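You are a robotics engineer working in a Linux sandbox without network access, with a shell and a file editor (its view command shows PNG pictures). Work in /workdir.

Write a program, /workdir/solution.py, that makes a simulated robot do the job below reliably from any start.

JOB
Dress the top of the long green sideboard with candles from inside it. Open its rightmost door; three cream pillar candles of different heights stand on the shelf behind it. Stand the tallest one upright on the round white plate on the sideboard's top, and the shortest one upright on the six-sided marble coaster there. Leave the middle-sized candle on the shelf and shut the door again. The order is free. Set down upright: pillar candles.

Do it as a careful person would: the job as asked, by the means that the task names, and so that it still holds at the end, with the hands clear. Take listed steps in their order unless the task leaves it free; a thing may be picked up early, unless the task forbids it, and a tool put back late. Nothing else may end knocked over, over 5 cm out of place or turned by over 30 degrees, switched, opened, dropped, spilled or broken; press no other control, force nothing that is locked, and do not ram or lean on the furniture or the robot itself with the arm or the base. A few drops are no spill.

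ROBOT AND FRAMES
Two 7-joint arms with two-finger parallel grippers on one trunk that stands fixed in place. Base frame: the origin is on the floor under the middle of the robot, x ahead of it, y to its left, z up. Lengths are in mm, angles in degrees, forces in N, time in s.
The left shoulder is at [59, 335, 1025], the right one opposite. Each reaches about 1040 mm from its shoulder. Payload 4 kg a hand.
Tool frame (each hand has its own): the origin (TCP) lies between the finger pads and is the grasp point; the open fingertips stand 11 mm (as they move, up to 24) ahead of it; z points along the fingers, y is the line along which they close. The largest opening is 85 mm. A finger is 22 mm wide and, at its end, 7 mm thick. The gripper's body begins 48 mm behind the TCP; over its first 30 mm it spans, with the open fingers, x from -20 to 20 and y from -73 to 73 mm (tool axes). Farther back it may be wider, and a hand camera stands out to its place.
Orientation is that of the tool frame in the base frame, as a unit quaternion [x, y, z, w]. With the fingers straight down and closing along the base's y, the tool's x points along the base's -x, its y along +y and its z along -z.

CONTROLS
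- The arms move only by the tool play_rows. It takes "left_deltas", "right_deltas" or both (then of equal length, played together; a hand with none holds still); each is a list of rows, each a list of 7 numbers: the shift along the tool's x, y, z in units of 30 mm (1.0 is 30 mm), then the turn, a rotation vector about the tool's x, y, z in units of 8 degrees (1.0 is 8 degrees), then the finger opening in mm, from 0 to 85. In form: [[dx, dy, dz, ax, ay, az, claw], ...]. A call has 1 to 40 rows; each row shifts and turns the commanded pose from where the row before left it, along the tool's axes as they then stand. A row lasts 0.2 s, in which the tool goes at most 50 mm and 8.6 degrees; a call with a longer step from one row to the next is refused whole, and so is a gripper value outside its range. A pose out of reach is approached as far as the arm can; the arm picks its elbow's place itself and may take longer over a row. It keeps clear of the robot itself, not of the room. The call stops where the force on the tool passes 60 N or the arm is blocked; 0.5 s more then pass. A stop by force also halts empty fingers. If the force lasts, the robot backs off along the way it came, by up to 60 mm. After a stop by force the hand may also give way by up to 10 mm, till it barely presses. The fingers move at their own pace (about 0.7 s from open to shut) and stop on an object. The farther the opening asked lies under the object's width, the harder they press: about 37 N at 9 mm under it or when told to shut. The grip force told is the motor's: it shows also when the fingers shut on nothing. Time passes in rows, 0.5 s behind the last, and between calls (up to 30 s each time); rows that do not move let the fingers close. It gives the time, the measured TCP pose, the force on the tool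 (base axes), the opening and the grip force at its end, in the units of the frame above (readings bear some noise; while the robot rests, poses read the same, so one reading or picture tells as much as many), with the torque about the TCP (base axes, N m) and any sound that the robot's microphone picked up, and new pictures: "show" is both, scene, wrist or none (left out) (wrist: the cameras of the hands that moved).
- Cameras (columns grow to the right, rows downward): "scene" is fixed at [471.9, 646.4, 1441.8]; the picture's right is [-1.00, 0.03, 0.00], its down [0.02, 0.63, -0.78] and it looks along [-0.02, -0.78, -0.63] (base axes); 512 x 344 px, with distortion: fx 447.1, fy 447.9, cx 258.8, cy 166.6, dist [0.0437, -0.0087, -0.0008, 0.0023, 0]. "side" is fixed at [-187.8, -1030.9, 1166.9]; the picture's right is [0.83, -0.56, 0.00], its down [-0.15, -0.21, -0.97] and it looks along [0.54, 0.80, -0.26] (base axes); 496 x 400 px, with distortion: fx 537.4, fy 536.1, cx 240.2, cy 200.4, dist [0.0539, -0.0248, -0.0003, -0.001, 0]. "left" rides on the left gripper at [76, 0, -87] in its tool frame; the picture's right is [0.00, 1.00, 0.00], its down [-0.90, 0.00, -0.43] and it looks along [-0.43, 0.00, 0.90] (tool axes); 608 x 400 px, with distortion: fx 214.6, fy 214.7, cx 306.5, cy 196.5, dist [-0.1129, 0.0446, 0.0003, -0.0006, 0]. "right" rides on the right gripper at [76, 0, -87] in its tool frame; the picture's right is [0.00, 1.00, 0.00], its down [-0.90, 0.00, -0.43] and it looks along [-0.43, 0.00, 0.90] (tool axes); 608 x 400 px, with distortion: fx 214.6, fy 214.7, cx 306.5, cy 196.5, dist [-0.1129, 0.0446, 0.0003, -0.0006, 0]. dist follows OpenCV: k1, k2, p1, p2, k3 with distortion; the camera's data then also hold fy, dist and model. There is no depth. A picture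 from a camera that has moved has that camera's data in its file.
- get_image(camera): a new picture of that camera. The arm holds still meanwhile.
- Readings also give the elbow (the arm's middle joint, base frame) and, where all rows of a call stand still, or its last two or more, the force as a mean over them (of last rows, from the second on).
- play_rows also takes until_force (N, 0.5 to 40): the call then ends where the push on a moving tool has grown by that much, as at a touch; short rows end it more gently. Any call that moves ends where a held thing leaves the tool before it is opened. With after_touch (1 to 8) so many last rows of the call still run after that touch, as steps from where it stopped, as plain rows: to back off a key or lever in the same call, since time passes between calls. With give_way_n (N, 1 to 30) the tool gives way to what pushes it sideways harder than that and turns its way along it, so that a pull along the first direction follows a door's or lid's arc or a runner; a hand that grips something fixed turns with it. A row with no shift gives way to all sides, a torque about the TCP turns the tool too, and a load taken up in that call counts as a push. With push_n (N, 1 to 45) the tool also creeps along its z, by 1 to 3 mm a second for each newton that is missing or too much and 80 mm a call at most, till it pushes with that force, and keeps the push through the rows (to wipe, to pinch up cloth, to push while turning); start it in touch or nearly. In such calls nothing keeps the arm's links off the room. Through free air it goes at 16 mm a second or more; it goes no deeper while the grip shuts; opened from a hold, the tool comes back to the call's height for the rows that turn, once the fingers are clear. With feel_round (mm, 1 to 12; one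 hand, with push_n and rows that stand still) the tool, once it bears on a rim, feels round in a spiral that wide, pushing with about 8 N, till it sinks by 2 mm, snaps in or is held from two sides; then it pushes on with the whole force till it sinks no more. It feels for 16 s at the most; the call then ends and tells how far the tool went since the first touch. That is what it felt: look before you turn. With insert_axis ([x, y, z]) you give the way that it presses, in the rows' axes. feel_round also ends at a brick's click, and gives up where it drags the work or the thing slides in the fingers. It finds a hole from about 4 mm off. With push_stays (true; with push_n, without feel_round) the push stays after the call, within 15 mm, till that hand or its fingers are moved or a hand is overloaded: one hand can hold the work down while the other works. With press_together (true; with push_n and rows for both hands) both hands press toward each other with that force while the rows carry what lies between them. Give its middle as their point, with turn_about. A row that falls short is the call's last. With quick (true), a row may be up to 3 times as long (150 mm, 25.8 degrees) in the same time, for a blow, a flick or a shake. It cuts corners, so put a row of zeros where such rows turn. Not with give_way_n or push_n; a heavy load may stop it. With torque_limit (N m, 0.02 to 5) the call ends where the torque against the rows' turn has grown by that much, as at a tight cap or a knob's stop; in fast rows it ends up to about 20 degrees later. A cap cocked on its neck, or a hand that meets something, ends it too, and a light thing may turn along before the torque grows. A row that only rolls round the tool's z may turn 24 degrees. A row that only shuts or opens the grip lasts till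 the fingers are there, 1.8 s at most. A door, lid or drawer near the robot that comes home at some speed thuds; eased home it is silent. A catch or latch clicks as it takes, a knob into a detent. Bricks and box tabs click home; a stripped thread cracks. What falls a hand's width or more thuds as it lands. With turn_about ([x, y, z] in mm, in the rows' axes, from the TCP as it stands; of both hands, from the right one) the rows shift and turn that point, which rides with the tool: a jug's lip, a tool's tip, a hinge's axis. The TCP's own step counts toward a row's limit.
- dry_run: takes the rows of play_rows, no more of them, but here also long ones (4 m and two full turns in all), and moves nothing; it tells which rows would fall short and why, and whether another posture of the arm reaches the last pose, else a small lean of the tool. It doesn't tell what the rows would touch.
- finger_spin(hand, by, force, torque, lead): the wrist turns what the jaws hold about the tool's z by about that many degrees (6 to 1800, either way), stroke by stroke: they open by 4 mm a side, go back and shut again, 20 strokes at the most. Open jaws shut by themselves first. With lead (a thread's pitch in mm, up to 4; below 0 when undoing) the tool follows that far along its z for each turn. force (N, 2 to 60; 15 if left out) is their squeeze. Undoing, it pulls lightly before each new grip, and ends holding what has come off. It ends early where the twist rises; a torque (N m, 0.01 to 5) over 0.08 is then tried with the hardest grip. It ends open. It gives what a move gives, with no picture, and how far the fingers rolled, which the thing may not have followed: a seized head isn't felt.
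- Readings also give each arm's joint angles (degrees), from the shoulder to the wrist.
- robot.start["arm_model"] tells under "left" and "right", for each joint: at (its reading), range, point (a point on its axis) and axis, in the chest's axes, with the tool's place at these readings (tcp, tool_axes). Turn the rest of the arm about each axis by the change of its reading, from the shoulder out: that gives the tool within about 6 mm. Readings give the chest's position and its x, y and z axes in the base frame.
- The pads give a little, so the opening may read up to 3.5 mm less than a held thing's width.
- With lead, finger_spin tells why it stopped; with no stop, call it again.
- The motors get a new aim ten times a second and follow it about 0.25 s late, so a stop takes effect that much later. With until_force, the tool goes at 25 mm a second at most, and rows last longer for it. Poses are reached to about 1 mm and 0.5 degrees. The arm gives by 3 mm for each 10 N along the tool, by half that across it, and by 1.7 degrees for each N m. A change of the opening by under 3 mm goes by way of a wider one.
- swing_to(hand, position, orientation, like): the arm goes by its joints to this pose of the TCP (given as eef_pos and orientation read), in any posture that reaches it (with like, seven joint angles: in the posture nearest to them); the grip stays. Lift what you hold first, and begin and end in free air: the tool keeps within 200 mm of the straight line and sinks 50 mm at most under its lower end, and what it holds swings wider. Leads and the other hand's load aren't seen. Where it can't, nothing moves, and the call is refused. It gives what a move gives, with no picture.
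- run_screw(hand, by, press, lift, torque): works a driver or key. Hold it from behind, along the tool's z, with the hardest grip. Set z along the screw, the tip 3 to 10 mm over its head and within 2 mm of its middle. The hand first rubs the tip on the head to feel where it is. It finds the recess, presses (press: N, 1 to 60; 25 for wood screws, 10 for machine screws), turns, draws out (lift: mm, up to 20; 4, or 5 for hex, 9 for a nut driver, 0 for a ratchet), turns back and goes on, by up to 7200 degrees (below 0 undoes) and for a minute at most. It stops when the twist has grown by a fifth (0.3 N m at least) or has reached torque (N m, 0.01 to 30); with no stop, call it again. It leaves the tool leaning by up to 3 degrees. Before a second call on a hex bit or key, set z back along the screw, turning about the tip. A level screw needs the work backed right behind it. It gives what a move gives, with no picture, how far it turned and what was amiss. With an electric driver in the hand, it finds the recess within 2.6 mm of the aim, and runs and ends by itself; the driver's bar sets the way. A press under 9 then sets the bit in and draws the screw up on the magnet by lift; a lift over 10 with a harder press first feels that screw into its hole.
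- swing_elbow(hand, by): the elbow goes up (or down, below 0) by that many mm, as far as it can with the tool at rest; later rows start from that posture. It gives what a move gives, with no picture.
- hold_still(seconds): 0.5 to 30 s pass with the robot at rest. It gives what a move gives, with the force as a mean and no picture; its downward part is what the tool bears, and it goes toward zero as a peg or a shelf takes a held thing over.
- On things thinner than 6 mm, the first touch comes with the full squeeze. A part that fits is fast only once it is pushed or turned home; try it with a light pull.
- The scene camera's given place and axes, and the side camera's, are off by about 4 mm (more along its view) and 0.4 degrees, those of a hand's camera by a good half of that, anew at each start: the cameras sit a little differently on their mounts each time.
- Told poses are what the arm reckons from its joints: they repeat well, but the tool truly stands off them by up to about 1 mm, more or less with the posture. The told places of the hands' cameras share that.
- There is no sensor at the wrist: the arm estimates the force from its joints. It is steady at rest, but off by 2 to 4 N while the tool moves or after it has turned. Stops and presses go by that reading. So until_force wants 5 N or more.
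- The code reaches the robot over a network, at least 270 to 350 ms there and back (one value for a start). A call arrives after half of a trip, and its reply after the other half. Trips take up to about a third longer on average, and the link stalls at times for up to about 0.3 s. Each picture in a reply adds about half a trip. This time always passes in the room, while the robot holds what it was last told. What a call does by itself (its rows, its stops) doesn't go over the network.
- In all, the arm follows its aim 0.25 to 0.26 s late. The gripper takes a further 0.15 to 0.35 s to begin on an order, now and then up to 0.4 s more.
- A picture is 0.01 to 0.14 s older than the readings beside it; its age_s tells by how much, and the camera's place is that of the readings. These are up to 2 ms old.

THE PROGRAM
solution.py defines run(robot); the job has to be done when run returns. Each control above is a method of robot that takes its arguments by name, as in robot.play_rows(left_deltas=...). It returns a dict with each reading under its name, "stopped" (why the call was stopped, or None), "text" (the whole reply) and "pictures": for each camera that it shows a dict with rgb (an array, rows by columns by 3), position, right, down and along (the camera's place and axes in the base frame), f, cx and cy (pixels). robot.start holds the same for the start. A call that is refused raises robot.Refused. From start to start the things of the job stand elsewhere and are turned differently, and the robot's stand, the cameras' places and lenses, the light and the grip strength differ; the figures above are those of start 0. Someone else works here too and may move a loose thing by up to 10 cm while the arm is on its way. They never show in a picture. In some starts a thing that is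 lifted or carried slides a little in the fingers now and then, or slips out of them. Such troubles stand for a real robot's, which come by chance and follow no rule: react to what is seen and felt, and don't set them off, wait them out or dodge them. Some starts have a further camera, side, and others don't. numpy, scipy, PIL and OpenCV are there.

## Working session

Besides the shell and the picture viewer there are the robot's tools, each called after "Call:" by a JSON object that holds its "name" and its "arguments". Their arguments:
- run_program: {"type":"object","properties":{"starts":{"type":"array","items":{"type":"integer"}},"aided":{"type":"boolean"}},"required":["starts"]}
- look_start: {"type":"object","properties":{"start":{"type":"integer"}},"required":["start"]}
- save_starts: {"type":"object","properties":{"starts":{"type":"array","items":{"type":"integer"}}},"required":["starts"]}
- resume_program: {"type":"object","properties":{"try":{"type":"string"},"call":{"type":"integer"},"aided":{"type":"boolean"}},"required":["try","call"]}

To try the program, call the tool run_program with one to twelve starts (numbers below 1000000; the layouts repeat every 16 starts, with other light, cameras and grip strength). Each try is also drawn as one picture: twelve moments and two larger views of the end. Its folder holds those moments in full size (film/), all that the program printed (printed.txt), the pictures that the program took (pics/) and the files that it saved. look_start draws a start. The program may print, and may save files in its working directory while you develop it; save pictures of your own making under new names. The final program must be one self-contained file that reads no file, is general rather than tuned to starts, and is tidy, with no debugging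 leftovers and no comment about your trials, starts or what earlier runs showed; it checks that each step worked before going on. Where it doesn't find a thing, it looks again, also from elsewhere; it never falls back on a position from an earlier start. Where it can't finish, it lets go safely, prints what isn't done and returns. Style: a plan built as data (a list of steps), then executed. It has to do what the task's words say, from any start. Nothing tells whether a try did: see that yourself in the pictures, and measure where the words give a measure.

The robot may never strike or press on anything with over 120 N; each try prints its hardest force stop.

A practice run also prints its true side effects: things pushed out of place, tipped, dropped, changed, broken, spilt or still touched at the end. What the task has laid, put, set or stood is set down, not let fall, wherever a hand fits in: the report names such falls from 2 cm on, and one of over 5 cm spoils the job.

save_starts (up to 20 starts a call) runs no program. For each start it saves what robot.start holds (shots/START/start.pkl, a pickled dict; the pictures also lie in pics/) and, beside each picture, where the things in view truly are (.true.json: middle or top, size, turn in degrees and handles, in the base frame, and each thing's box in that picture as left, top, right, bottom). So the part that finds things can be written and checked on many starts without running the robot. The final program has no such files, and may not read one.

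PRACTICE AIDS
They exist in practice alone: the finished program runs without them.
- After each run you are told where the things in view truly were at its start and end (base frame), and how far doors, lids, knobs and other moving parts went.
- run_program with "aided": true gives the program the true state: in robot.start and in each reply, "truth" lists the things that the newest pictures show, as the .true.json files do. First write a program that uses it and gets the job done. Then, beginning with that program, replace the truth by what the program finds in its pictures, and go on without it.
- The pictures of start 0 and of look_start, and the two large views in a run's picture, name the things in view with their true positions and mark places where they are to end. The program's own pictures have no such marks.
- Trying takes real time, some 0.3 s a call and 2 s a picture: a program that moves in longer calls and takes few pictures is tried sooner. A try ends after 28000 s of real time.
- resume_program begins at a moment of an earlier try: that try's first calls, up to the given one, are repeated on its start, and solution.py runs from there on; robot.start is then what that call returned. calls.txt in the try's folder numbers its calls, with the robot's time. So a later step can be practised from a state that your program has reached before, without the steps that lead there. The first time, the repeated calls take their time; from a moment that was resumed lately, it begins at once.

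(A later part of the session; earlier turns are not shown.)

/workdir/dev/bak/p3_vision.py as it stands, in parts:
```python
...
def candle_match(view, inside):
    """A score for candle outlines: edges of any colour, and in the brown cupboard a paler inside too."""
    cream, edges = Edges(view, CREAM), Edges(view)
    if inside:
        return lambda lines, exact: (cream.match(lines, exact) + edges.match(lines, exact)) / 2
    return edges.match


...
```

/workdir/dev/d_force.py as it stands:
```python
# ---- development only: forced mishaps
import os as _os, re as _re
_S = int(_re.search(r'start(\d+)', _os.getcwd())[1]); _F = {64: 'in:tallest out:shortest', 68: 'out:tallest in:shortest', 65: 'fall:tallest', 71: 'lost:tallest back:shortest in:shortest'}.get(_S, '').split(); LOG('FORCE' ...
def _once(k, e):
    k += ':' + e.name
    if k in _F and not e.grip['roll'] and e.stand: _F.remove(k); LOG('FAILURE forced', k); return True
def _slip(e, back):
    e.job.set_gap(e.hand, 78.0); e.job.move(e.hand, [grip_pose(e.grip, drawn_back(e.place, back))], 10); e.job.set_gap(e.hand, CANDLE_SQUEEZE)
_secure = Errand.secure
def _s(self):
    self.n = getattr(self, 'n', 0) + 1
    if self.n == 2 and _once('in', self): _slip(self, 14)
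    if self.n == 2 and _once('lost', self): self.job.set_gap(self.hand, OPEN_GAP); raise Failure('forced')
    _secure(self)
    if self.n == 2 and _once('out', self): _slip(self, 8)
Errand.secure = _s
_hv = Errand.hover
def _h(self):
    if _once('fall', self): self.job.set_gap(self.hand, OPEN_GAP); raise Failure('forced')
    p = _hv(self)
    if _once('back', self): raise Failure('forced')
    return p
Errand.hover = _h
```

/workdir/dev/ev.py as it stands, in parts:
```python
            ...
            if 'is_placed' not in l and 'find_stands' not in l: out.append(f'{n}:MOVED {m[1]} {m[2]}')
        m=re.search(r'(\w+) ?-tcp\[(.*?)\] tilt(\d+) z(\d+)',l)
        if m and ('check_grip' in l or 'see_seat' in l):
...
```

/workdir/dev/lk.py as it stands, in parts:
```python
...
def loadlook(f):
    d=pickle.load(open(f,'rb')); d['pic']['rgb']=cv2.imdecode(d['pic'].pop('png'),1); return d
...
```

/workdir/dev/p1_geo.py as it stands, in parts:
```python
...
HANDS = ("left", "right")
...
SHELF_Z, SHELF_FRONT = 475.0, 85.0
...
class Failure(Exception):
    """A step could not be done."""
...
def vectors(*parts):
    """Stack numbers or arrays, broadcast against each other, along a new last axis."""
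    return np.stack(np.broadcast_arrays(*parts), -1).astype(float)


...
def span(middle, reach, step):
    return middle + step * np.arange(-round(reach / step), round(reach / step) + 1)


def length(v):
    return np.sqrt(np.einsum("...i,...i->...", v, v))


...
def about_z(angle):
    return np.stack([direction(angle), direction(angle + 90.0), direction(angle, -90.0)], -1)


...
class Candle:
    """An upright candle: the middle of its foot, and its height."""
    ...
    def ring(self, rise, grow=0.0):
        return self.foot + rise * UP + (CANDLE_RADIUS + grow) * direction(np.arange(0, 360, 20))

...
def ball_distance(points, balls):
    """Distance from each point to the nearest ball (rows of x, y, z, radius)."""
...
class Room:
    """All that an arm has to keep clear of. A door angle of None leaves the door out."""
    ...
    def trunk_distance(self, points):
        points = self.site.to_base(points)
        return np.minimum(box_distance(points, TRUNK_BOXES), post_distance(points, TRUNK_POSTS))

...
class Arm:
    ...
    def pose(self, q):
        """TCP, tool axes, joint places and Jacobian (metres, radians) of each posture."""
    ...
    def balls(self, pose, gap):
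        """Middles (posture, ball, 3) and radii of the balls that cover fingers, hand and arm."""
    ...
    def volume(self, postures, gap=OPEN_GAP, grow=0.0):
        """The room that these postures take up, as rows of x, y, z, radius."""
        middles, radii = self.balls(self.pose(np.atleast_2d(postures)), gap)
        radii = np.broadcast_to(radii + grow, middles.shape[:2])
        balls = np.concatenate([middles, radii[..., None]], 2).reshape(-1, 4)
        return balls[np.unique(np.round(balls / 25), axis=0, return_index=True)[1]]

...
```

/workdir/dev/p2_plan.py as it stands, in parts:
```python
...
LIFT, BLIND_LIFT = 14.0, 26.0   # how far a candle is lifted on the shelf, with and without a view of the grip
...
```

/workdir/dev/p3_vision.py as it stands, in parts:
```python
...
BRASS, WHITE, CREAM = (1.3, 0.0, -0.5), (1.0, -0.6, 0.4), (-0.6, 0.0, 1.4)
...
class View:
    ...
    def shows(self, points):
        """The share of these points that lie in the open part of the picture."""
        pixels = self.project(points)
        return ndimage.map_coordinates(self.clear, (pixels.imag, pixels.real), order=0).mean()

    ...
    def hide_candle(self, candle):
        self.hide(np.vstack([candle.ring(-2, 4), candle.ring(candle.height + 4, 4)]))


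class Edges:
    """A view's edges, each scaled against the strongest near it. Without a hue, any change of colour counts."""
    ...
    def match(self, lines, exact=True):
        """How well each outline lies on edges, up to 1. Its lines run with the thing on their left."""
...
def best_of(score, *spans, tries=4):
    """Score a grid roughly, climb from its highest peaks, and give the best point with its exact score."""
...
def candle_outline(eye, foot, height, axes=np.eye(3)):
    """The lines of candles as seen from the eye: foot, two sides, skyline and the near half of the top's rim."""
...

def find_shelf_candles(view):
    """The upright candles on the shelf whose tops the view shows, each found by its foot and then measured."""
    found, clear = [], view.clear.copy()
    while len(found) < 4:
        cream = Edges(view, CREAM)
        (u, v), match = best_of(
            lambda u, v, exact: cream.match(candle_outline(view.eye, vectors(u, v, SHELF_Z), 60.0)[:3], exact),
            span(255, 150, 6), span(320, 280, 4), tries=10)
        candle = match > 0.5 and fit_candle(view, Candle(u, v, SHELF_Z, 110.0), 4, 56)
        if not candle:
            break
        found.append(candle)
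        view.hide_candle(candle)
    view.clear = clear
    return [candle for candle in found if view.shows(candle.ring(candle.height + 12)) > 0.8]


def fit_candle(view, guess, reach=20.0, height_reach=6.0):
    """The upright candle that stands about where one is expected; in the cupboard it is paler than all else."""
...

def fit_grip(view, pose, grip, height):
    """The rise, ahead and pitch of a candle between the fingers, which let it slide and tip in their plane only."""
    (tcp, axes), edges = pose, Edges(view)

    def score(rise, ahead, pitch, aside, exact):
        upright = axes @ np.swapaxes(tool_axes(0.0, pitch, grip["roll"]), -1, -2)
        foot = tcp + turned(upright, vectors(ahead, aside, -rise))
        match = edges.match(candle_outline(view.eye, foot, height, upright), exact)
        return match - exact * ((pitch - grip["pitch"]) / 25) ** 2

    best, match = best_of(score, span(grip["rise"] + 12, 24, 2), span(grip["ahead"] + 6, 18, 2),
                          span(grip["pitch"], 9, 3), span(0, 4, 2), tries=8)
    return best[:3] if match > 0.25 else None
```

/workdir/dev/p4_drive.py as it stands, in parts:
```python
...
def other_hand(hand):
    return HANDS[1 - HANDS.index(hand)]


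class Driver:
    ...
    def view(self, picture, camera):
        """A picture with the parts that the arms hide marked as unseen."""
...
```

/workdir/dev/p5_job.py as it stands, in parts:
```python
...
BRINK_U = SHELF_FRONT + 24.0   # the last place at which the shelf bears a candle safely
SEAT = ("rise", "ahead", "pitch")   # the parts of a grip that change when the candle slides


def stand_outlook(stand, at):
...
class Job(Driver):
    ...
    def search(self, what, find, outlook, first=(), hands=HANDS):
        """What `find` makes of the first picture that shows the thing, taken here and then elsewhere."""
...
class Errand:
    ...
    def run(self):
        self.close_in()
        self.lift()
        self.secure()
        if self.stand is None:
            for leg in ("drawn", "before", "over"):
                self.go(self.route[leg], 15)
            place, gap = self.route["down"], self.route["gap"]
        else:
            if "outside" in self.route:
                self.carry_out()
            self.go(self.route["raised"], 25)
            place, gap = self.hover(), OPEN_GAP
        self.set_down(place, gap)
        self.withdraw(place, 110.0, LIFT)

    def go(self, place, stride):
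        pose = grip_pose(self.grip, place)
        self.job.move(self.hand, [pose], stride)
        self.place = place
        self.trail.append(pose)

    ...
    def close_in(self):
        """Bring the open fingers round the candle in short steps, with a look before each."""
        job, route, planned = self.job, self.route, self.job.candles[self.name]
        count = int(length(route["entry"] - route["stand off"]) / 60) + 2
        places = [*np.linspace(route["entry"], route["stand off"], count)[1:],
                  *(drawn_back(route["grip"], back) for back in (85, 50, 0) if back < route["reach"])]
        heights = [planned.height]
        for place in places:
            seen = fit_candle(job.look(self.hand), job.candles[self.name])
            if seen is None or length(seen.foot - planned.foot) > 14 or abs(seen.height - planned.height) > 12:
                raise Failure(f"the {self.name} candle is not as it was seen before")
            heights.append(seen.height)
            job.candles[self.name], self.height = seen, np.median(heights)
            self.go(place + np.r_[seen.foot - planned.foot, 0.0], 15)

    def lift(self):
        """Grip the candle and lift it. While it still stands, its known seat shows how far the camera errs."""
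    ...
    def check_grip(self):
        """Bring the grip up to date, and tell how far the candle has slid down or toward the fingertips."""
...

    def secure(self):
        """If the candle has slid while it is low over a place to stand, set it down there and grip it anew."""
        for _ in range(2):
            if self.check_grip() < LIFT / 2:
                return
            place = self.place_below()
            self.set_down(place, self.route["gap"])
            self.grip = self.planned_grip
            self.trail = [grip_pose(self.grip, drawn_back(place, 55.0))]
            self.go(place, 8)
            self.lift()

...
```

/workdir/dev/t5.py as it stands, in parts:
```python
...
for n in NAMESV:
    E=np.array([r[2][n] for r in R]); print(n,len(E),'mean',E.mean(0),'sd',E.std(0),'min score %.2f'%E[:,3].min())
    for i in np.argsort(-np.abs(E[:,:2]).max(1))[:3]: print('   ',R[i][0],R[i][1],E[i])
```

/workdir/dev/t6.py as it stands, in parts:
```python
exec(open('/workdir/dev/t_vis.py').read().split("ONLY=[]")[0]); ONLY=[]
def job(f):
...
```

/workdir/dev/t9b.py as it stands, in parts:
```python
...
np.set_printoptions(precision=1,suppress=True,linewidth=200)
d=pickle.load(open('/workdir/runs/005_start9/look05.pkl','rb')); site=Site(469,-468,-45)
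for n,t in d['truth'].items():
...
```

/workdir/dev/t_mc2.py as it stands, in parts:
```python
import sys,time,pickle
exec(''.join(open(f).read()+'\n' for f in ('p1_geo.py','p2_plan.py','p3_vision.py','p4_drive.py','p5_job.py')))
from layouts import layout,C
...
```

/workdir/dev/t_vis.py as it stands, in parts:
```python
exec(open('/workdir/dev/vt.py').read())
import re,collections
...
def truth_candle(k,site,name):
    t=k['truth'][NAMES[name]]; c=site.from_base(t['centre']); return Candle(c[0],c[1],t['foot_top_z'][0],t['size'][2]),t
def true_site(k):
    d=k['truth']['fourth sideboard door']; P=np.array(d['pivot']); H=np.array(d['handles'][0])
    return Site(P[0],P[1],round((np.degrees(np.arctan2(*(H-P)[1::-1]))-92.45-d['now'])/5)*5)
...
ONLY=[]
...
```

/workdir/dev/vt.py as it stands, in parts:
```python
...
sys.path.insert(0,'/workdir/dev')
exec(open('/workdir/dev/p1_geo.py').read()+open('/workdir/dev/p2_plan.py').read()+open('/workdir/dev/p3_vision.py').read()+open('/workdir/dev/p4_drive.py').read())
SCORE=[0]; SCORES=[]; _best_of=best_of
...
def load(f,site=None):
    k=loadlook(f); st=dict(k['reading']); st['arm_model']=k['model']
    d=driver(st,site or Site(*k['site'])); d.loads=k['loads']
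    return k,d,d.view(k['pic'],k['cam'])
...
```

```bash
cd /workdir/dev; python3 ev.py 017 | cut -c1-1100; grep -n '' /workdir/runs/017_start71/log.txt | sed -n '105,150p' | cut -c1-200
```

```text
017_64 R(r m22 h-15 p14 r0 u60 g85) | FAILURE forced in:tallest | 53:slide tall 11 -3 -23 t0 z475 | 54:REGRIP | 58:slide tall -0 0 -10 t0 z475 | 67:slide tall -0 1 -11 t2 z802 | REFUSED swing<start_route<run_errand it found no way there; nothing moved [16 96 -35 99 41 -93 65] | REFUSED swing<start_route<run_errand it found no way there; nothing moved [6 66 -22 78 50 -97 104] | REFUSED swing<start_route<run_errand it found no way there; nothing moved [10 76 -6 68 72 -89 106] | REFUSED swing<start_route<run_errand it found no way there; nothing moved [18 67 -0 78 70 -84 108] | REFUSED swing<start_route<run_errand it found no way there; nothing moved [16 65 -12 72 39 -96 83] | R(l m22 h15 p30 r0 u42 g85) | FAILURE forced out:shortest | 105:slide short 11 3 -8 t0 z476 | 108:slide short 12 2 -8 t4 z481 | 109:REGRIP | 113:slide short 10 2 5 t0 z475 | END cpu 45
017_65 R(l m10 h-30 p18 r0 u60 g85) | FAILURE forced fall:tallest | 51:set_gap<_h<run_errand heard: thud | FAILURE forced | FAILURE it slipped from the fingers and fell out of reach | R(l m22 h15 p26 r0 u30 g85) | 61:MOVED tall [-59 261 557]->[-109 707 35] tilt90 | 81:slide short 1 -0 -8 t2 z805 | FAILURE it slipped from the fingers and fell out of reach | END cpu 35
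017_68 R(l m21 h-15 p18 r0 u75 g85) | FAILURE forced out:tallest | 51:slide tall 9 -2 -11 t0 z475 | 54:REGRIP | 58:slide tall 2 -0 3 t0 z475 | 66:slide tall 1 -0 -1 t0 z805 | R(l m22 h-10 p30 r0 u42 g85) | 84:MOVED short [180 368 512]->[241 364 512] tilt0 | FAILURE the shortest candle is not as it was seen before | ROUTE none of 0 | ROUTE none of 0 | R(l m8 h-15 p22 r0 u42 g79) | 111:MOVED medium [189 276 525]->[198 269 525] tilt0 | FAILURE forced in:shortest | 119:slide short 19 -1 -12 t0 z475 | 120:REGRIP | 124:slide short 5 -0 1 t0 z475 | 130:slide short 3 0 -3 t3 z797 | END cpu 52
017_71 R(l m22 h-35 p14 r0 u60 g85) | FAILURE forced lost:tallest | FAILURE forced | 55:MOVED tall [152 100 558]->[110 127 545] tilt0 | R(l m22 h-20 p22 r0 u75 g85) | R(l m22 h-5 p30 r0 u42 g85) | FAILURE forced in:shortest | 113:slide short 22 -2 -10 t0 z475 | 114:REGRIP | 118:slide short 7 -1 4 t0 z475 | 121:carry_out<run_errand<fetch stopped in row 14 (left hand): the held thing left the tool; the commanded pose is now the measured one heard: thud, thud | stoppe | FAILURE the left hand ended 30 mm from its goal (stopped in row 14 (left hand): the held thing left the tool;  | FAILURE it slipped from the fingers and fell out of reach | 130:MOVED short [112 388 526]->[4 115 34] tilt90 | END cpu 47
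017_73 ROUTE none of 0 | R(r m15 h0 p6 r180 u20 g85) | FAILURE the tallest candle is not as it was seen before | ROUTE none of 0 | R(r m13 h-10 p10 r180 u20 g85) | FAILURE the tallest candle is not as it was seen before | ROUTE none of 0 | R(r m11 h-15 p10 r180 u20 g85) | REFUSED swing<take_post<search it found no way there; nothing moved [23 89 4 61 26 -77 -6] | 63:MOVED tall [209 187 545]->[137 129 545] tilt0 | R(r m20 h-30 p18 r0 u75 g85) | 88:slide tall 2 -1 3 t2 z803 | ROUTE none of 0 | ROUTE none of 0 | R(r m3 h10 p26 r0 u42 g79) | 116:MOVED medium [184 276 525]->[199 271 525] tilt0 | END cpu 54
017_75 R(l m22 h-15 p22 r0 u75 g85) | R(l m22 h20 p30 r0 u42 g85) | END cpu 40
105:98 look 30 left close_in<run_errand<fetch
106:99 t=250.2 close_in<run_errand<fetch l [98.0 391.4 507.6] e=0.6 F [1 1 -2] gap 85.3 q [34 96 -1 81 -76 -60 3]  
107:100 look 31 left close_in<run_errand<fetch
108:101 t=253.6 close_in<run_errand<fetch l [132.1 388.1 507.2] e=1.1 F [0 0 -2] gap 85.3 q [32 96 0 79 -74 -58 5]  
109:102 look 32 left close_in<run_errand<fetch short-tcp[56 -7 5] tilt0 z475
110:103 t=257.1 close_in<run_errand<fetch l [181.8 383.7 507.8] e=0.3 F [0 -1 -2] gap 85.3 q [27 97 3 76 -72 -54 8]  
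111:104 t=258.8 set_gap<lift<run_errand l [181.5 383.5 506.8] e=1.3 F [-0 -1 -1] gap 69.6 q [27 97 3 76 -72 -54 8]  
112:105 look 33 left see_seat<lift<run_errand short-tcp[7 -1 5] tilt0 z475
113:106 t=262.3 lift<run_errand<fetch l [181.8 383.5 521.3] e=0.8 F [1 -1 -4] gap 69.6 q [27 95 3 78 -72 -54 7]  
114:107 look 34 left see_seat<check_grip<secure short-tcp[7 -0 6] tilt0 z489
115:108 t=265.8 carry_out<run_errand<fetch l [142.2 388.9 521.2] e=1.2 F [2 -0 -4] gap 69.6 q [31 95 2 81 -74 -57 4]  
116:109 t=268.1 carry_out<run_errand<fetch l [102.8 389.5 521.2] e=1.0 F [1 -0 -3] gap 69.6 q [34 95 -1 82 -76 -61 3]  
117:FAILURE forced in:shortest
118:110 t=269.6 set_gap<_s<carry_out l [102.9 389.3 522.0] e=0.4 F [1 0 -1] gap 78.8 q [34 95 -1 82 -76 -61 3]  
119:111 t=271.1 _s<carry_out<run_errand l [88.9 390.4 521.8] e=0.6 F [1 1 -2] gap 78.8 q [35 95 -2 83 -77 -62 3]  
120:112 t=272.6 set_gap<_s<carry_out l [89.2 390.8 522.1] e=0.5 F [1 2 -1] gap 68.7 q [35 95 -2 83 -77 -62 3]  
121:113 look 35 left see_seat<check_grip<secure short-tcp[22 -2 -10] tilt0 z475
122:114 t=275.2 set_down<secure<_s l [88.8 390.4 522.1] e=28.8 F [-1 1 0] gap 68.7 q [36 95 -2 83 -77 -62 3] stopped in row 3 (left hand): the force on the tool changed by as much as was asked; the co
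123:115 t=276.7 set_gap<release<set_down l [88.8 390.4 522.2]  F [0 0 -1] gap 85.3 q [36 95 -2 83 -77 -62 3]  
124:116 t=279.0 secure<_s<carry_out l [104.7 389.1 508.2] e=0.8 F [-0 1 1] gap 85.3 q [34 97 -1 80 -76 -60 4]  
125:117 t=280.6 set_gap<lift<secure l [103.9 389.7 508.2] e=0.3 F [-1 1 1] gap 69.2 q [34 97 -1 80 -76 -60 4]  
126:118 look 36 left see_seat<lift<secure short-tcp[7 -1 4] tilt0 z475
127:119 t=283.9 lift<secure<_s l [104.6 389.4 521.7] e=0.6 F [1 2 -3] gap 69.2 q [34 95 -1 82 -76 -60 3]  
128:120 look 37 left see_seat<check_grip<secure short-tcp[7 -1 4] tilt0 z488
129:121 t=288.7 carry_out<run_errand<fetch l [-38.1 389.4 521.6] e=29.9 F [-1 -0 -1] gap 50.4 q [47 96 -9 82 -87 -69 3] stopped in row 14 (left hand): the held thing left the tool; the commanded pose 
130:FAILURE the left hand ended 30 mm from its goal (stopped in row 14 (left hand): the held thing left the tool; the commanded pose is now the measured one)
131:122 t=290.4 set_gap<release<turn_back l [-36.6 389.8 522.2]  F [0 -0 -1] gap 85.3 q [47 96 -9 82 -87 -69 3]  
132:123 t=291.9 withdraw<turn_back<run_errand l [-36.6 389.8 522.2] e=0.0 F [0 -0 -1] gap 85.3 q [47 96 -9 82 -87 -69 3]  
133:124 t=293.4 turn_back<run_errand<fetch l [-36.6 389.8 522.2] e=0.0 F [0 -0 -1] gap 85.3 q [47 96 -9 82 -87 -69 3]  
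134:FAILURE it slipped from the fingers and fell out of reach
135:125 t=299.7 swing<make_way<start_route dq=0 l [-214.8 97.0 810.4]  F [1 0 1] gap 85.3 q [28 58 -26 94 -33 -28 81]  
136:126 t=304.5 swing<make_way<start_route dq=3 l [-264.7 252.2 1046.1]  F [-2 -2 5] gap 85.3 q [9 20 -44 106 23 14 157]  
137:127 t=306.9 swing<make_way<start_route dq=2 l [-195.4 286.1 1418.4]  F [-0 -1 4] gap 85.3 q [8 -8 -34 93 37 17 150]  
138:128 t=308.6 set_gap<start_route<lead_door r [6.7 204.6 1048.9]  F [1 5 0] gap 62.4 q [23 56 32 39 106 -90 78]  
139:129 t=313.7 swing<start_route<lead_door dq=1 r [-466.9 -59.7 807.2]  F [1 1 2] gap 62.4 q [-7 58 32 69 148 -85 -3]  
140:ROUTE right margin=19 cost=4 mass=0 gap=62 pitch=66 roll=0 seed=39 worth=15 angle=0 end [43 49 -20 88 44 27 -45] cpu 47
141:130 look 38 right search<see_door<lead_door MOVED short pillar candle [112 388 526]->[4 115 34] tilt90
142:131 t=316.6 take_tab<lead_door<shut_door r [-467.4 -38.3 761.6] e=0.9 F [1 0 2] gap 62.4 q [-6 60 31 75 146 -78 -1]  
143:132 t=319.7 take_tab<lead_door<shut_door r [-467.8 -28.5 739.5] e=1.0 F [-1 1 -2] gap 62.4 q [-5 61 31 77 145 -75 -0]  
144:133 t=321.8 set_gap<take_tab<lead_door r [-469.2 -29.1 739.7] e=2.3 F [-2 2 -2] gap 33.6 q [-5 61 31 77 145 -75 -0]  
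145:134 t=324.5 follow_arc<lead_door<shut_door r [-466.0 60.8 739.8] e=2.2 F [-4 -0 -1] gap 33.6 q [0 54 30 99 138 -63 -2]  
146:135 t=327.1 follow_arc<lead_door<shut_door r [-445.3 149.2 739.8] e=1.6 F [-2 0 -2] gap 33.6 q [7 48 28 116 127 -51 -5]  
147:136 t=329.8 follow_arc<lead_door<shut_door r [-408.7 230.9 739.6] e=1.2 F [-3 -0 -2] gap 33.6 q [14 44 22 128 110 -41 -8]  
148:137 t=332.5 follow_arc<lead_door<shut_door r [-357.4 304.4 739.3] e=1.0 F [-3 -0 -2] gap 33.6 q [24 43 14 134 88 -33 -12]  
149:138 t=335.1 follow_arc<lead_door<shut_door r [-293.3 366.2 739.4] e=1.5 F [0 -2 -2] gap 33.6 q [37 43 9 131 68 -26 -21]  
150:139 t=337.8 follow_arc<lead_door<shut_door r [-216.8 415.8 738.9] e=0.3 F [-1 -4 1] gap 33.6 q [45 44 3 121 60 -13 -36]  
```

```bash
cd /workdir/dev; export OMP_NUM_THREADS=1 OPENBLAS_NUM_THREADS=1; grep -n '' /workdir/runs/017_start73/log.txt | sed -n '30,72p' | cut -c1-150 | grep -v 'dq='; grep -h REFUSED /workdir/runs/0*/log.txt | cut -c9-140 | sed 's/it found no way there; nothing moved//'; grep -B3 -A3 REFUSED /workdir/runs/017_start64/log.txt | cut -c1-170
```

```text
32:ROUTE right margin=15 cost=22 mass=1 gap=85 heading=0 pitch=6 roll=180 under=20 ahead=0 rise=123 lift=26 tier=0 seed=3 reach=60 aside=140 veer=0 ba
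33:29 look 6 right close_in<run_errand<fetch
34:FAILURE the tallest candle is not as it was seen before
35:30 t=85.7 turn_back<run_errand<fetch r [-62.1 327.7 613.4] e=0.1 F [3 -1 -4] gap 85.3 q [31 105 -24 57 115 99 24]  
38:33 look 7 right search<find_candles<run_errand
39:ROUTE none of 0
42:ROUTE right margin=13 cost=17 mass=0 gap=85 heading=-10 pitch=10 roll=180 under=20 ahead=0 rise=120 lift=26 tier=0 seed=5 reach=125 aside=0 veer=0 
43:36 look 8 right close_in<run_errand<fetch
44:FAILURE the tallest candle is not as it was seen before
45:37 t=115.0 turn_back<run_errand<fetch r [-61.6 204.6 609.6] e=0.1 F [2 -0 -3] gap 85.3 q [32 98 -14 76 96 94 6]  
47:39 look 9 right search<find_candles<run_errand
48:ROUTE none of 0
50:ROUTE right margin=11 cost=17 mass=0 gap=85 heading=-15 pitch=10 roll=180 under=20 ahead=0 rise=122 lift=26 tier=0 seed=1 reach=125 aside=0 veer=0 
51:41 look 10 right close_in<run_errand<fetch
52:42 t=128.7 close_in<run_errand<fetch r [-2.1 218.4 607.1] e=1.1 F [2 -2 -2] gap 85.3 q [32 99 -4 66 87 85 16]  
53:43 look 11 right close_in<run_errand<fetch
54:44 t=132.1 close_in<run_errand<fetch r [48.0 218.2 601.4] e=1.4 F [2 -1 -2] gap 85.3 q [28 100 -2 62 90 81 18]  
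55:45 look 12 right close_in<run_errand<fetch
56:46 t=135.7 close_in<run_errand<fetch r [101.1 217.4 596.8] e=1.0 F [4 -1 -1] gap 85.3 q [23 101 0 57 92 78 22]  
57:47 look 13 right close_in<run_errand<fetch
58:48 t=138.8 close_in<run_errand<fetch r [138.9 206.5 596.6] e=0.8 F [4 -2 -3] gap 85.3 q [20 102 2 55 94 75 23]  
59:49 look 14 right close_in<run_errand<fetch tall -tcp[70 -20 -52] tilt0 z475
60:50 t=142.0 close_in<run_errand<fetch r [169.9 198.1 596.0] e=1.6 F [3 1 -3] gap 85.3 q [17 102 3 53 96 73 24]  
61:51 look 15 right close_in<run_errand<fetch tall -tcp[39 -11 -51] tilt0 z475
62:52 t=145.3 close_in<run_errand<fetch r [210.0 189.7 596.6] e=0.7 F [2 -0 -2] gap 85.3 q [14 103 5 49 97 70 27]  
63:53 t=146.9 set_gap<lift<run_errand r [209.6 188.8 596.6] e=1.4 F [2 -3 0] gap 69.5 q [14 103 5 50 97 70 27]  
64:54 t=149.4 lift<run_errand<fetch r [209.3 188.9 622.1] e=1.8 F [4 -1 -7] gap 69.5 q [14 99 5 55 97 70 26]  
65:55 t=151.6 run_errand<fetch r [176.5 198.1 623.2] e=0.6 F [5 0 -8] gap 69.5 q [17 98 4 58 96 72 24]  
66:56 t=154.5 run_errand<fetch r [136.6 129.8 622.2] e=1.2 F [3 -1 -7] gap 69.5 q [18 95 5 76 99 74 8]  
67:57 t=155.9 run_errand<fetch r [136.6 129.6 622.0] e=1.4 F [3 -1 -7] gap 69.5 q [18 95 5 76 99 74 8]  
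68:58 t=159.4 set_down<run_errand<fetch r [136.8 129.1 596.8] e=29.5 F [-1 -0 -2] gap 69.5 q [18 99 4 72 99 74 8] stopped in row 13 (right hand): the 
69:59 t=161.1 set_gap<release<set_down r [136.1 129.6 596.6]  F [0 2 1] gap 85.3 q [18 99 4 72 99 74 8]  
70:60 t=164.3 withdraw<run_errand<fetch r [30.1 158.5 610.6] e=0.5 F [0 -1 -1] gap 85.3 q [27 96 -2 77 92 82 6]  
71:REFUSED swing<take_post<search it found no way there; nothing moved [23 89 4 61 26 -77 -6]
swing<start_route<run_errand  [-9 83 -53 104 -32 66 126]
swing<start_route<run_errand  [5 66 -32 104 -77 71 117]
swing<take_post<watch  [-8 67 -8 15 -81 19 -103]
swing<rest  [60 32 -27 49 -103 -33 52]
swing<rest  [-13 13 -43 89 9 81 150]
swing<rest  [-13 13 -43 89 9 81 150]
swing<start_route<run_errand  [16 96 -35 99 41 -93 65]
swing<start_route<run_errand  [6 66 -22 78 50 -97 104]
swing<start_route<run_errand  [10 76 -6 68 72 -89 106]
swing<start_route<run_errand  [18 67 -0 78 70 -84 108]
swing<start_route<run_errand  [16 65 -12 72 39 -96 83]
swing<take_post<search  [23 89 4 61 26 -77 -6]
74 t=177.3 swing<take_post<watch dq=1 r [-48.8 414.4 885.5]  F [-1 2 1] gap 85.3 q [26 63 -20 112 0 -77 -0]  
75 t=182.1 swing<take_post<watch dq=0 r [-45.3 397.1 1194.5]  F [-2 2 1] gap 85.3 q [4 56 -19 74 77 -85 -2]  
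76 t=186.9 swing<take_post<watch dq=5 r [40.8 41.5 1113.2]  F [-1 4 -1] gap 85.3 q [-16 48 -13 36 149 -94 -3]  
REFUSED swing<start_route<run_errand it found no way there; nothing moved [16 96 -35 99 41 -93 65]
REFUSED swing<start_route<run_errand it found no way there; nothing moved [6 66 -22 78 50 -97 104]
REFUSED swing<start_route<run_errand it found no way there; nothing moved [10 76 -6 68 72 -89 106]
77 t=193.3 swing<take_post<watch dq=0 r [-42.5 50.7 936.7]  F [-2 4 1] gap 85.3 q [-28 42 -12 102 108 -56 -44]  
REFUSED swing<start_route<run_errand it found no way there; nothing moved [18 67 -0 78 70 -84 108]
REFUSED swing<start_route<run_errand it found no way there; nothing moved [16 65 -12 72 39 -96 83]
78 t=198.4 swing<start_route<run_errand dq=1 l [-20.0 121.0 1003.6]  F [-2 0 2] gap 85.3 q [20 67 2 63 75 -82 102]  
79 t=201.1 swing<start_route<run_errand dq=1 l [-198.5 133.3 714.2]  F [-2 1 3] gap 85.3 q [26 86 -2 95 57 -84 105]  
80 t=205.4 swing<start_route<run_errand dq=2 l [-33.0 294.6 582.2]  F [1 1 -3] gap 85.3 q [19 106 -34 87 -7 -92 51]  
```

```bash
cd /workdir/dev; export OMP_NUM_THREADS=1 OPENBLAS_NUM_THREADS=1; rm -f /tmp/m.png; python3 t_vis.py show 017_start73/look05 017_start73/look06 017_start73/look07 017_start73/look08 017_start73/look09 017_start73/look10; N=10 python3 t_vis.py '017_start73' close_in find_candles; sed -n '70,90p' /workdir/runs/017_start64/log.txt | cut -c1-150 | head -8; grep -n -i -B1 -A1 'refus' /workdir/runs/017_start64/calls.txt | cut -c1-300 | head -20
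```

```text
ok
== close_in: 11/11 score 0.66/0.73/0.78 mean [-0.6 -1.7 -1.2] sd [8.5 2.2 4. ] t 0.3
    017_start73/look06 0.67 [20.3 -7.5  8.5] tallest
    017_start73/look08 0.75 [13.6  0.7  5.1] tallest
    017_start73/look12 0.71 [13.2 -1.2  6.3] tallest
    017_start73/look10 0.76 [13.   0.4  5. ] tallest
    017_start73/look11 0.73 [11.7  0.1  5.1] tallest
    ... 5
== close_in-near: 8/8 score 0.59/0.65/0.71 mean [-0.3 -2.1 -2.6] sd [5.2 2.  4.2] t 0.4
    017_start73/look13 0.67 [12.1 -2.1  7.2] tallest
    017_start73/look14 0.61 [ 9.4 -1.   6.7] tallest
== reject: 4/4 score 0.20/0.22/0.28 mean [0.] sd [0.] t 1.7
== shelf: 12/12 score 0.73/0.76/0.81 mean [2.3 1.3 1.4] sd [2.5 2.8 1.3] t 1.7
    017_start73/look09 0.77 [6.2 1.3 2.3] tallest
66 look 19 left search<see_stand<hover tall -tcp[-0 1 -12] tilt2 z802
67 look 20 right see_seat<check_grip<hover tall -tcp[-0 1 -11] tilt2 z802
68 t=157.5 hover<_h<run_errand r [95.5 154.4 884.2] e=1.5 F [1 -1 -6] gap 69.2 q [28 58 -7 98 -54 -65 23]  
69 t=162.0 set_down<run_errand<fetch r [95.4 154.3 847.4] e=31.5 F [-0 0 -1] gap 69.2 q [29 63 -6 97 -52 -66 20] stopped in row 18 (right hand): the f
70 t=163.5 set_gap<release<set_down r [95.4 154.3 847.6]  F [-0 1 1] gap 85.3 q [29 63 -6 96 -52 -66 20]  
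71 t=166.8 withdraw<run_errand<fetch r [-10.9 182.8 860.7] e=0.9 F [1 1 0] gap 85.3 q [37 59 -10 110 -60 -77 14]  
72 look 21 right search<is_placed<fetch MOVED tall pillar candle [89 145 873]->[95 155 836] tilt0
73 look 22 right search<see_stand<is_placed
```

View /tmp/m.png

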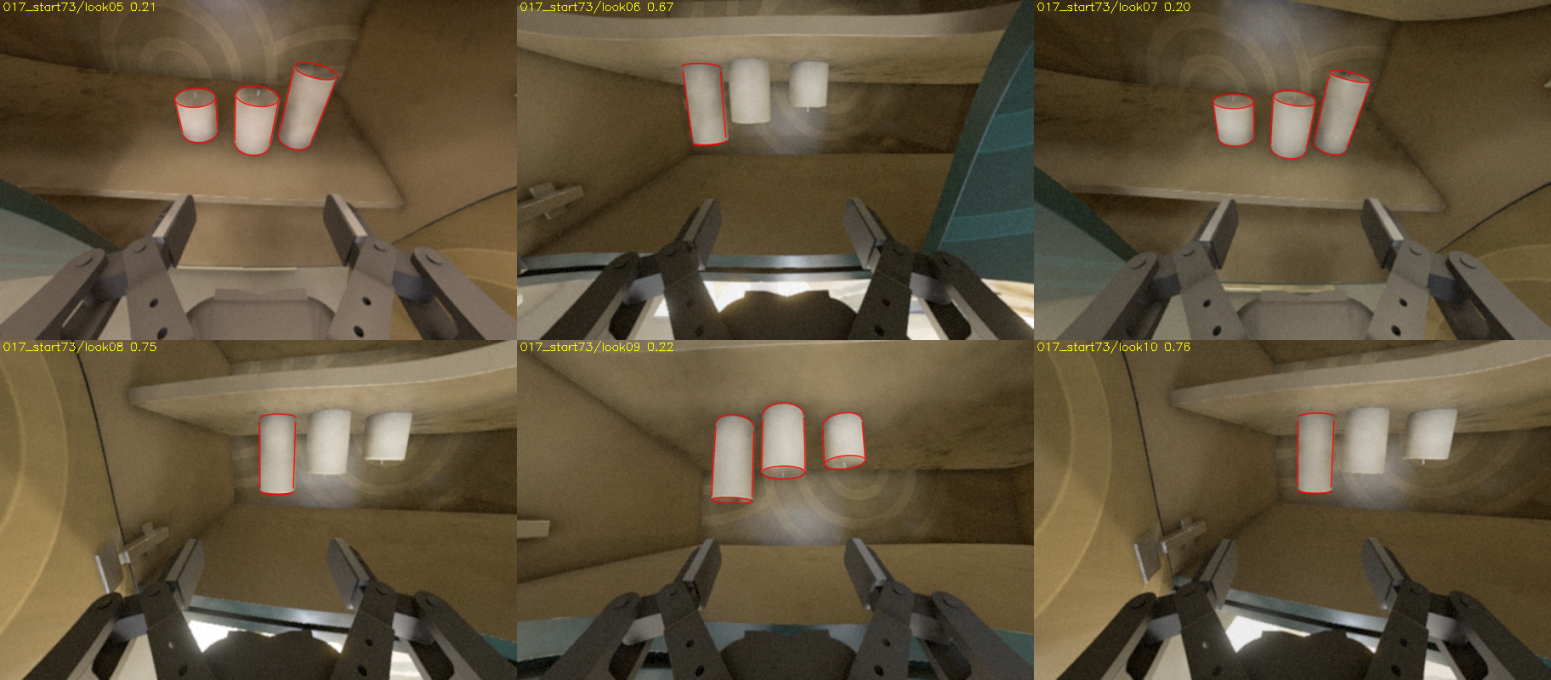

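```bash
cd /workdir/dev; export OMP_NUM_THREADS=1 OPENBLAS_NUM_THREADS=1; cat > t7.py <<'EOF'
exec(open('/workdir/dev/t_vis.py').read().split("ONLY=[]")[0]); ONLY=[]
def fitB(view,guess,reach,pen,hpen=None):
    cues=[Edges(view),Edges(view,CREAM)] if guess.inside else [Edges(view)]
    def score(u,v,dz,exact):
        lines=candle_outline(view.eye,vectors(u,v,guess.z+dz),np.full(len(u),guess.height))
        return np.mean([c.match(lines,exact) for c in cues],0)-(dz/pen)**2
    (u,v,dz),m=best_of(score,span(guess.u,reach,2.5),span(guess.v,reach,2.5),span(0,4,2),tries=6)
    if hpen:
        def sc(u,v,dz,h,exact):
            lines=candle_outline(view.eye,vectors(u,v,guess.z+dz),h)
            return np.mean([c.match(lines,exact) for c in cues],0)-(dz/pen)**2-((h-guess.height)/hpen)**2
        (u,v,dz,h),m=best_of(sc,span(u,5,2.5),span(v,5,2.5),span(0,4,2),span(guess.height,4,2),tries=6)
    return Candle(u,v,guess.z,guess.height),m
V={'A':lambda v,g:(fit_candle(v,g),SCORE[0]),'B12':lambda v,g:fitB(v,g,20,12),'B25':lambda v,g:fitB(v,g,20,25),'D':lambda v,g:fitB(v,g,20,20,20)}
def job(f):
    k=loadlook(f)
    if 'close_in' not in k['where']: return None
    k,d,v=load(f,true_site(k)); e=k['errand']; T,t=truth_candle(k,d.site,e['name']); G=Candle(*k['candles'][e['name']])
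    rng=np.random.default_rng(int(f[-6:-4])+len(f))
    if length(T.foot-G.foot)>25: moved=True
    else: moved=False; G=replace(T,u=T.u+rng.normal(0,3),v=T.v+rng.normal(0,3),z=G.z,height=H[f.split('/')[-2]].get(e['name'],G.height))
    tcp,ax=d.pose(e['hand']); back=length((T.foot-tcp)[:2]); hd=np.degrees(np.arctan2(ax[1,2],ax[0,2])); res={}
    for n,fn in V.items():
        c,m=fn(v,G); res[n]=np.r_[((c.foot-(G if moved else T).foot)@about_z(hd))[:2],m] if c else np.r_[99,99,m]
    return f[14:-4],moved,back,e['grip']['roll'],res
fs=sorted(sum((glob.glob(f'/workdir/runs/{p}/look*.pkl') for p in sys.argv[1:]),[])); H=collections.defaultdict(dict)
for f in fs:
    k=loadlook(f)
    if 'close_in' in k['where']: H[f.split('/')[-2]].setdefault(k['errand']['name'],k['candles'][k['errand']['name']][3])
with Pool(2) as P: R=[r for r in P.map(job,fs,8) if r]
np.set_printoptions(precision=2)
for lab,sel in (('far0',lambda r:r[2]>70 and not r[3]),('last0',lambda r:r[2]<=70 and not r[3]),('far180',lambda r:r[2]>70 and r[3]),('last180',lambda r:r[2]<=70 and r[3])):
    for n in V:
        E=np.array([r[4][n] for r in R if not r[1] and sel(r)]); print(lab,n,len(E),'mean',E.mean(0),'sd',E.std(0),'max',np.abs(E).max(0)[:2],'min score %.2f'%E[:,2].min())
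for r in R:
    if r[1]: print('moved',r[0],r[4])
EOF
time python3 t7.py '012*' '013*' '014*' '017*'
```

```text
far0 A 326 mean [ 0.88 -0.09  0.67] sd [2.82 1.71 0.05] max [10.96  4.1 ] min score 0.48
far0 B12 326 mean [ 0.33 -0.11  0.63] sd [2.63 1.68 0.07] max [13.87  3.71] min score 0.43
far0 B25 326 mean [ 0.43 -0.1   0.66] sd [2.5  1.66 0.06] max [8.01 3.82] min score 0.47
far0 D 326 mean [ 0.18 -0.11  0.67] sd [2.45 1.68 0.06] max [9.88 3.75] min score 0.45
last0 A 68 mean [ 0.13 -0.31  0.59] sd [1.88 1.52 0.05] max [4.59 3.33] min score 0.40
last0 B12 68 mean [-0.02 -0.29  0.55] sd [2.09 1.55 0.07] max [6.26 3.27] min score 0.37
last0 B25 68 mean [ 0.22 -0.31  0.58] sd [2.   1.51 0.06] max [4.59 3.27] min score 0.40
last0 D 68 mean [ 0.04 -0.32  0.59] sd [1.97 1.51 0.05] max [4.78 3.44] min score 0.40
far180 A 13 mean [7.08 0.03 0.68] sd [10.05  3.2   0.05] max [23.4   9.04] min score 0.57
far180 B12 13 mean [5.42 1.04 0.7 ] sd [4.31 1.66 0.05] max [11.21  3.48] min score 0.63
far180 B25 13 mean [4.82 0.9  0.74] sd [4.56 1.86 0.04] max [10.36  3.53] min score 0.65
far180 D 13 mean [4.29 0.85 0.74] sd [4.84 1.99 0.03] max [11.88  3.56] min score 0.67
last180 A 2 mean [-0.98  1.74  0.59] sd [1.28 1.49 0.  ] max [2.25 3.24] min score 0.59
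last180 B12 2 mean [5.07 0.48 0.55] sd [0.37 1.55 0.05] max [5.43 2.03] min score 0.50
last180 B25 2 mean [2.43 1.1  0.66] sd [3.   0.93 0.05] max [5.43 2.03] min score 0.61
last180 D 2 mean [1.77 1.48 0.66] sd [2.49 1.32 0.05] max [4.26 2.8 ] min score 0.61
moved 014_start48/look10 {'A': array([99.  , 99.  ,  0.17]), 'B12': array([-13.4 , -25.29,   0.09]), 'B25': array([-13.8 , -25.17,   0.15]), 'D': array([-10.58, -26.79,   0.17])}
moved 014_start49/look29 {'A': array([99.  , 99.  ,  0.09]), 'B12': array([-12.83, -17.15,   0.09]), 'B25': array([-12.83, -17.15,   0.09]), 'D': array([-12.01, -18.06,   0.09])}
moved 014_start51/look27 {'A': array([99.  , 99.  ,  0.13]), 'B12': array([ -6.3 , -19.42,   0.12]), 'B25': array([  3.94, -23.02,   0.11]), 'D': array([-11.95, -17.31,   0.11])}
moved 014_start54/look29 {'A': array([99.  , 99.  ,  0.17]), 'B12': array([-19.32,  12.3 ,   0.14]), 'B25': array([-18.76,  12.2 ,   0.14]), 'D': array([-23.85,  10.56,   0.15])}
moved 017_start68/look27 {'A': array([99.  , 99.  ,  0.17]), 'B12': array([ 1.83, 18.02,  0.14]), 'B25': array([ 1.83, 18.02,  0.14]), 'D': array([-4.84, 19.2 ,  0.13])}
real	4m19.145s
user	8m3.168s
sys	0m16.139s
```

```bash
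cd /workdir/dev; export OMP_NUM_THREADS=1 OPENBLAS_NUM_THREADS=1; python3 - <<'EOF'
def sub(f, a, b, n=1):
    s = open(f).read()
    assert s.count(a) == n, (f, a, s.count(a))
    open(f, 'w').write(s.replace(a, b))
s = open('p3_vision.py').read()
i, j = s.index('def find_shelf_candles('), s.index('def fit_grip(')
s = s[:i] + '''def candle_match(cues, foot, height, exact):
    """How well upright candles lie on the edges of all these kinds."""
    lines = candle_outline(cues[0].view.eye, foot, height)
    return np.mean([cue.match(lines, exact) for cue in cues], 0)


def find_shelf_candle(view):
    """The clearest upright candle on the shelf, found by its foot and then measured."""
    cream, edges = Edges(view, CREAM), Edges(view)
    (u, v), by_foot = best_of(
        lambda u, v, exact: cream.match(candle_outline(view.eye, vectors(u, v, SHELF_Z), 60.0)[:3], exact),
        span(255, 150, 6), span(320, 280, 4), tries=10)
    (u, v, height), by_all = best_of(
        lambda u, v, height, exact: candle_match((cream, edges), vectors(u, v, SHELF_Z), height, exact),
        span(u, 4, 2.5), span(v, 4, 2.5), span(110, 56, 3), tries=6)
    return Candle(u, v, SHELF_Z, height) if by_foot > 0.5 and by_all > 0.35 else None


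def find_shelf_candles(view):
    """The candles on the shelf whose tops the view shows, so that their heights can be trusted."""
    found, clear = [], view.clear.copy()
    while len(found) < 4 and (candle := find_shelf_candle(view)):
        found.append(candle)
        view.hide_candle(candle)
    view.clear = clear
    return [candle for candle in found if view.shows(candle.ring(candle.height + 12)) > 0.8]


def fit_candle(view, guess, reach=20.0):
    """Where a known candle stands upright near its expected place; the camera's height may err a little."""
    cues = (Edges(view), Edges(view, CREAM)) if guess.inside else (Edges(view),)

    def score(u, v, error, exact):
        return candle_match(cues, vectors(u, v, guess.z + error), guess.height, exact) - (error / 25) ** 2

    (u, v, _), match = best_of(score, span(guess.u, reach, 2.5), span(guess.v, reach, 2.5), span(0, 4, 2), tries=6)
    return replace(guess, u=u, v=v) if match > 0.33 else None


''' + s[j:]
open('p3_vision.py', 'w').write(s)
f = 'p5_job.py'
sub(f, '''        heights = [planned.height]
''', '')
sub(f, '''            if seen is None or length(seen.foot - planned.foot) > 14 or abs(seen.height - planned.height) > 12:
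                raise Failure(f"the {self.name} candle is not as it was seen before")
            heights.append(seen.height)
            job.candles[self.name], self.height = seen, np.median(heights)
''', '''            if seen is None or length(seen.foot - planned.foot) > 18:
                raise Failure(f"the {self.name} candle is not where it was seen before")
            job.candles[self.name] = seen
''')
sub(f, '''        self.lift()
        self.secure()
''', '''        self.lift()
        self.secure(DRAGGING)
''')
sub(f, '''    def secure(self):
        """If the candle has slid while it is low over a place to stand, set it down there and grip it anew."""
        for _ in range(2):
            if self.check_grip() < LIFT / 2:
''', '''    def secure(self, limit):
        """If the candle has slid too far while it is low over a place to stand, set it down and grip it anew."""
        for _ in range(2):
            if self.check_grip() < limit:
''')
sub(f, '''            self.secure()
            for place in way[cut:]:
                self.go(place, 15)
            if not may_return or self.check_grip() < 12:
''', '''            self.secure(LOOSE)
            for place in way[cut:]:
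                self.go(place, 25)
            if not may_return or self.check_grip() < LOOSE:
''')
sub(f, '''SEAT = ("rise", "ahead", "pitch")   # the parts of a grip that change when the candle slides
''', '''SEAT = ("rise", "ahead", "pitch")   # the parts of a grip that change when the candle slides
DRAGGING, LOOSE = LIFT / 2, 11.0    # slides after which its foot may drag, and after which it may be lost
''')
sub('d_force.py', "def _s(self):", "def _s(self, limit):")
sub('d_force.py', "    _secure(self)\n", "    _secure(self, limit)\n")
EOF
cat > t8.py <<'EOF'
exec(open('/workdir/dev/vt.py').read())
import re
for f in sorted(glob.glob('/workdir/runs/01[2347]*/log.txt')):
    L=open(f).read().split('\n')
    if not any(l.startswith('REFUSED') for l in L): continue
    k,d,v=load(f.replace('log.txt','look05.pkl')); Q={h:d.arms[h].home for h in HANDS}
    for i,l in enumerate(L):
        m=re.search(r' ([lr]) \[.*q \[(.*?)\]',l)
        if m: Q['left' if m[1]=='l' else 'right']=np.array(m[2].split(),float)
        if l.startswith('REFUSED'):
            q=np.array(re.search(r'\[(.*?)\]',l)[1].split(),float); out=[]
            for h in HANDS:
                a=d.arms[h]; path=np.linspace(Q[h],q,30); mid,rad=a.balls(a.pose(path),85.); o=d.arms[other_hand(h)].volume(Q[other_hand(h)])
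                room=Room(d.site)
                out.append(f"{h[0]}: arm {(ball_distance(mid,o)-rad).min(1)[[0,-1]]} min {(ball_distance(mid,o)-rad).min():.0f} trunk {(room.trunk_distance(mid)-rad).min():.0f} from {Q[h].astype(int)}")
            print(f.split('/')[-2],l.split()[1][6:16],q.astype(int),'\n     ',' | '.join(out))
EOF
python3 t8.py; python3 -c "
exec(open('/workdir/dev/vt.py').read()); k,d,v=load('/workdir/runs/017_start64/look05.pkl'); print(d.arms['left'].low,d.arms['left'].high)"; python3 --version
```

```text
013_start36 start_rout [ -9  83 -53 104 -32  66 126] 
      l: arm [559.3 288.6] min 289 trunk 58 from [-15  11  17 118 -49  59 -79] | r: arm [547.  274.6] min 239 trunk 58 from [-24  78 -43  47 -26  70 142]
013_start37 start_rout [  5  66 -32 104 -77  71 117] 
      l: arm [344.3 239.4] min 227 trunk 59 from [ 70   4 -10 112  41  74  66] | r: arm [344.3  33.6] min 34 trunk 58 from [-27  72 -24  52 -47  80 135]
014_start51 take_post< [  -8   67   -8   15  -81   19 -103] 
      l: arm [274.7 236.8] min 237 trunk 59 from [ -19   52  -49   54  -94  -80 -103] | r: arm [274.7 625.3] min 270 trunk 24 from [  75  108   28   34   48   74 -143]
014_start52 rest [  60   32  -27   49 -103  -33   52] 
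      l: arm [148.7 178.4] min 137 trunk 47 from [  52   32  -55   33 -141  -77  -19] | r: arm [148.7 -94.9] min -100 trunk 59 from [ 39  71 -62  52  58  82 -38]
014_start52 rest [-13  13 -43  89   9  81 150] 
      l: arm [ 33.  -55.2] min -63 trunk 93 from [-23   9 -50 108 -11  92 155] | r: arm [ 33.  286.2] min 33 trunk 59 from [ 39  71 -62  52  58  82 -38]
014_start52 rest [-13  13 -43  89   9  81 150] 
      l: arm [ 33.  -55.2] min -63 trunk 93 from [-23   9 -50 108 -11  92 155] | r: arm [ 33.  286.2] min 33 trunk 59 from [ 39  71 -62  52  58  82 -38]
017_start64 start_rout [ 16  96 -35  99  41 -93  65] 
      l: arm [348.4 290.9] min 209 trunk 58 from [  2  50  21  47 116 -91 152] | r: arm [347.8 217.1] min 86 trunk 58 from [-16  48 -13  36 149 -94  -3]
017_start64 start_rout [  6  66 -22  78  50 -97 104] 
      l: arm [348.4 148.1] min 148 trunk 59 from [  2  50  21  47 116 -91 152] | r: arm [347.8  81.6] min 82 trunk 59 from [-16  48 -13  36 149 -94  -3]
017_start64 start_rout [ 10  76  -6  68  72 -89 106] 
      l: arm [348.4 194.6] min 195 trunk 58 from [  2  50  21  47 116 -91 152] | r: arm [347.8  87.3] min 87 trunk 58 from [-16  48 -13  36 149 -94  -3]
017_start64 start_rout [ 18  67   0  78  70 -84 108] 
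      l: arm [399.4  66.5] min 67 trunk 59 from [  2  50  21  47 116 -91 152] | r: arm [399.4  84. ] min 84 trunk 59 from [-28  42 -12 102 108 -56 -44]
017_start64 start_rout [ 16  65 -12  72  39 -96  83] 
      l: arm [399.4 165.1] min 165 trunk 59 from [  2  50  21  47 116 -91 152] | r: arm [399.4  43.1] min 43 trunk 59 from [-28  42 -12 102 108 -56 -44]
017_start73 take_post< [ 23  89   4  61  26 -77  -6] 
      l: arm [152.  165.4] min 152 trunk 59 from [ 26  80   3  60  17 -50  -4] | r: arm [152.  -41.7] min -42 trunk 59 from [27 96 -2 77 92 82  6]
[-175. -126. -175.    2. -175. -117. -175.] [175. 126. 175. 145. 175. 117. 175.]
Python 3.13.15
```

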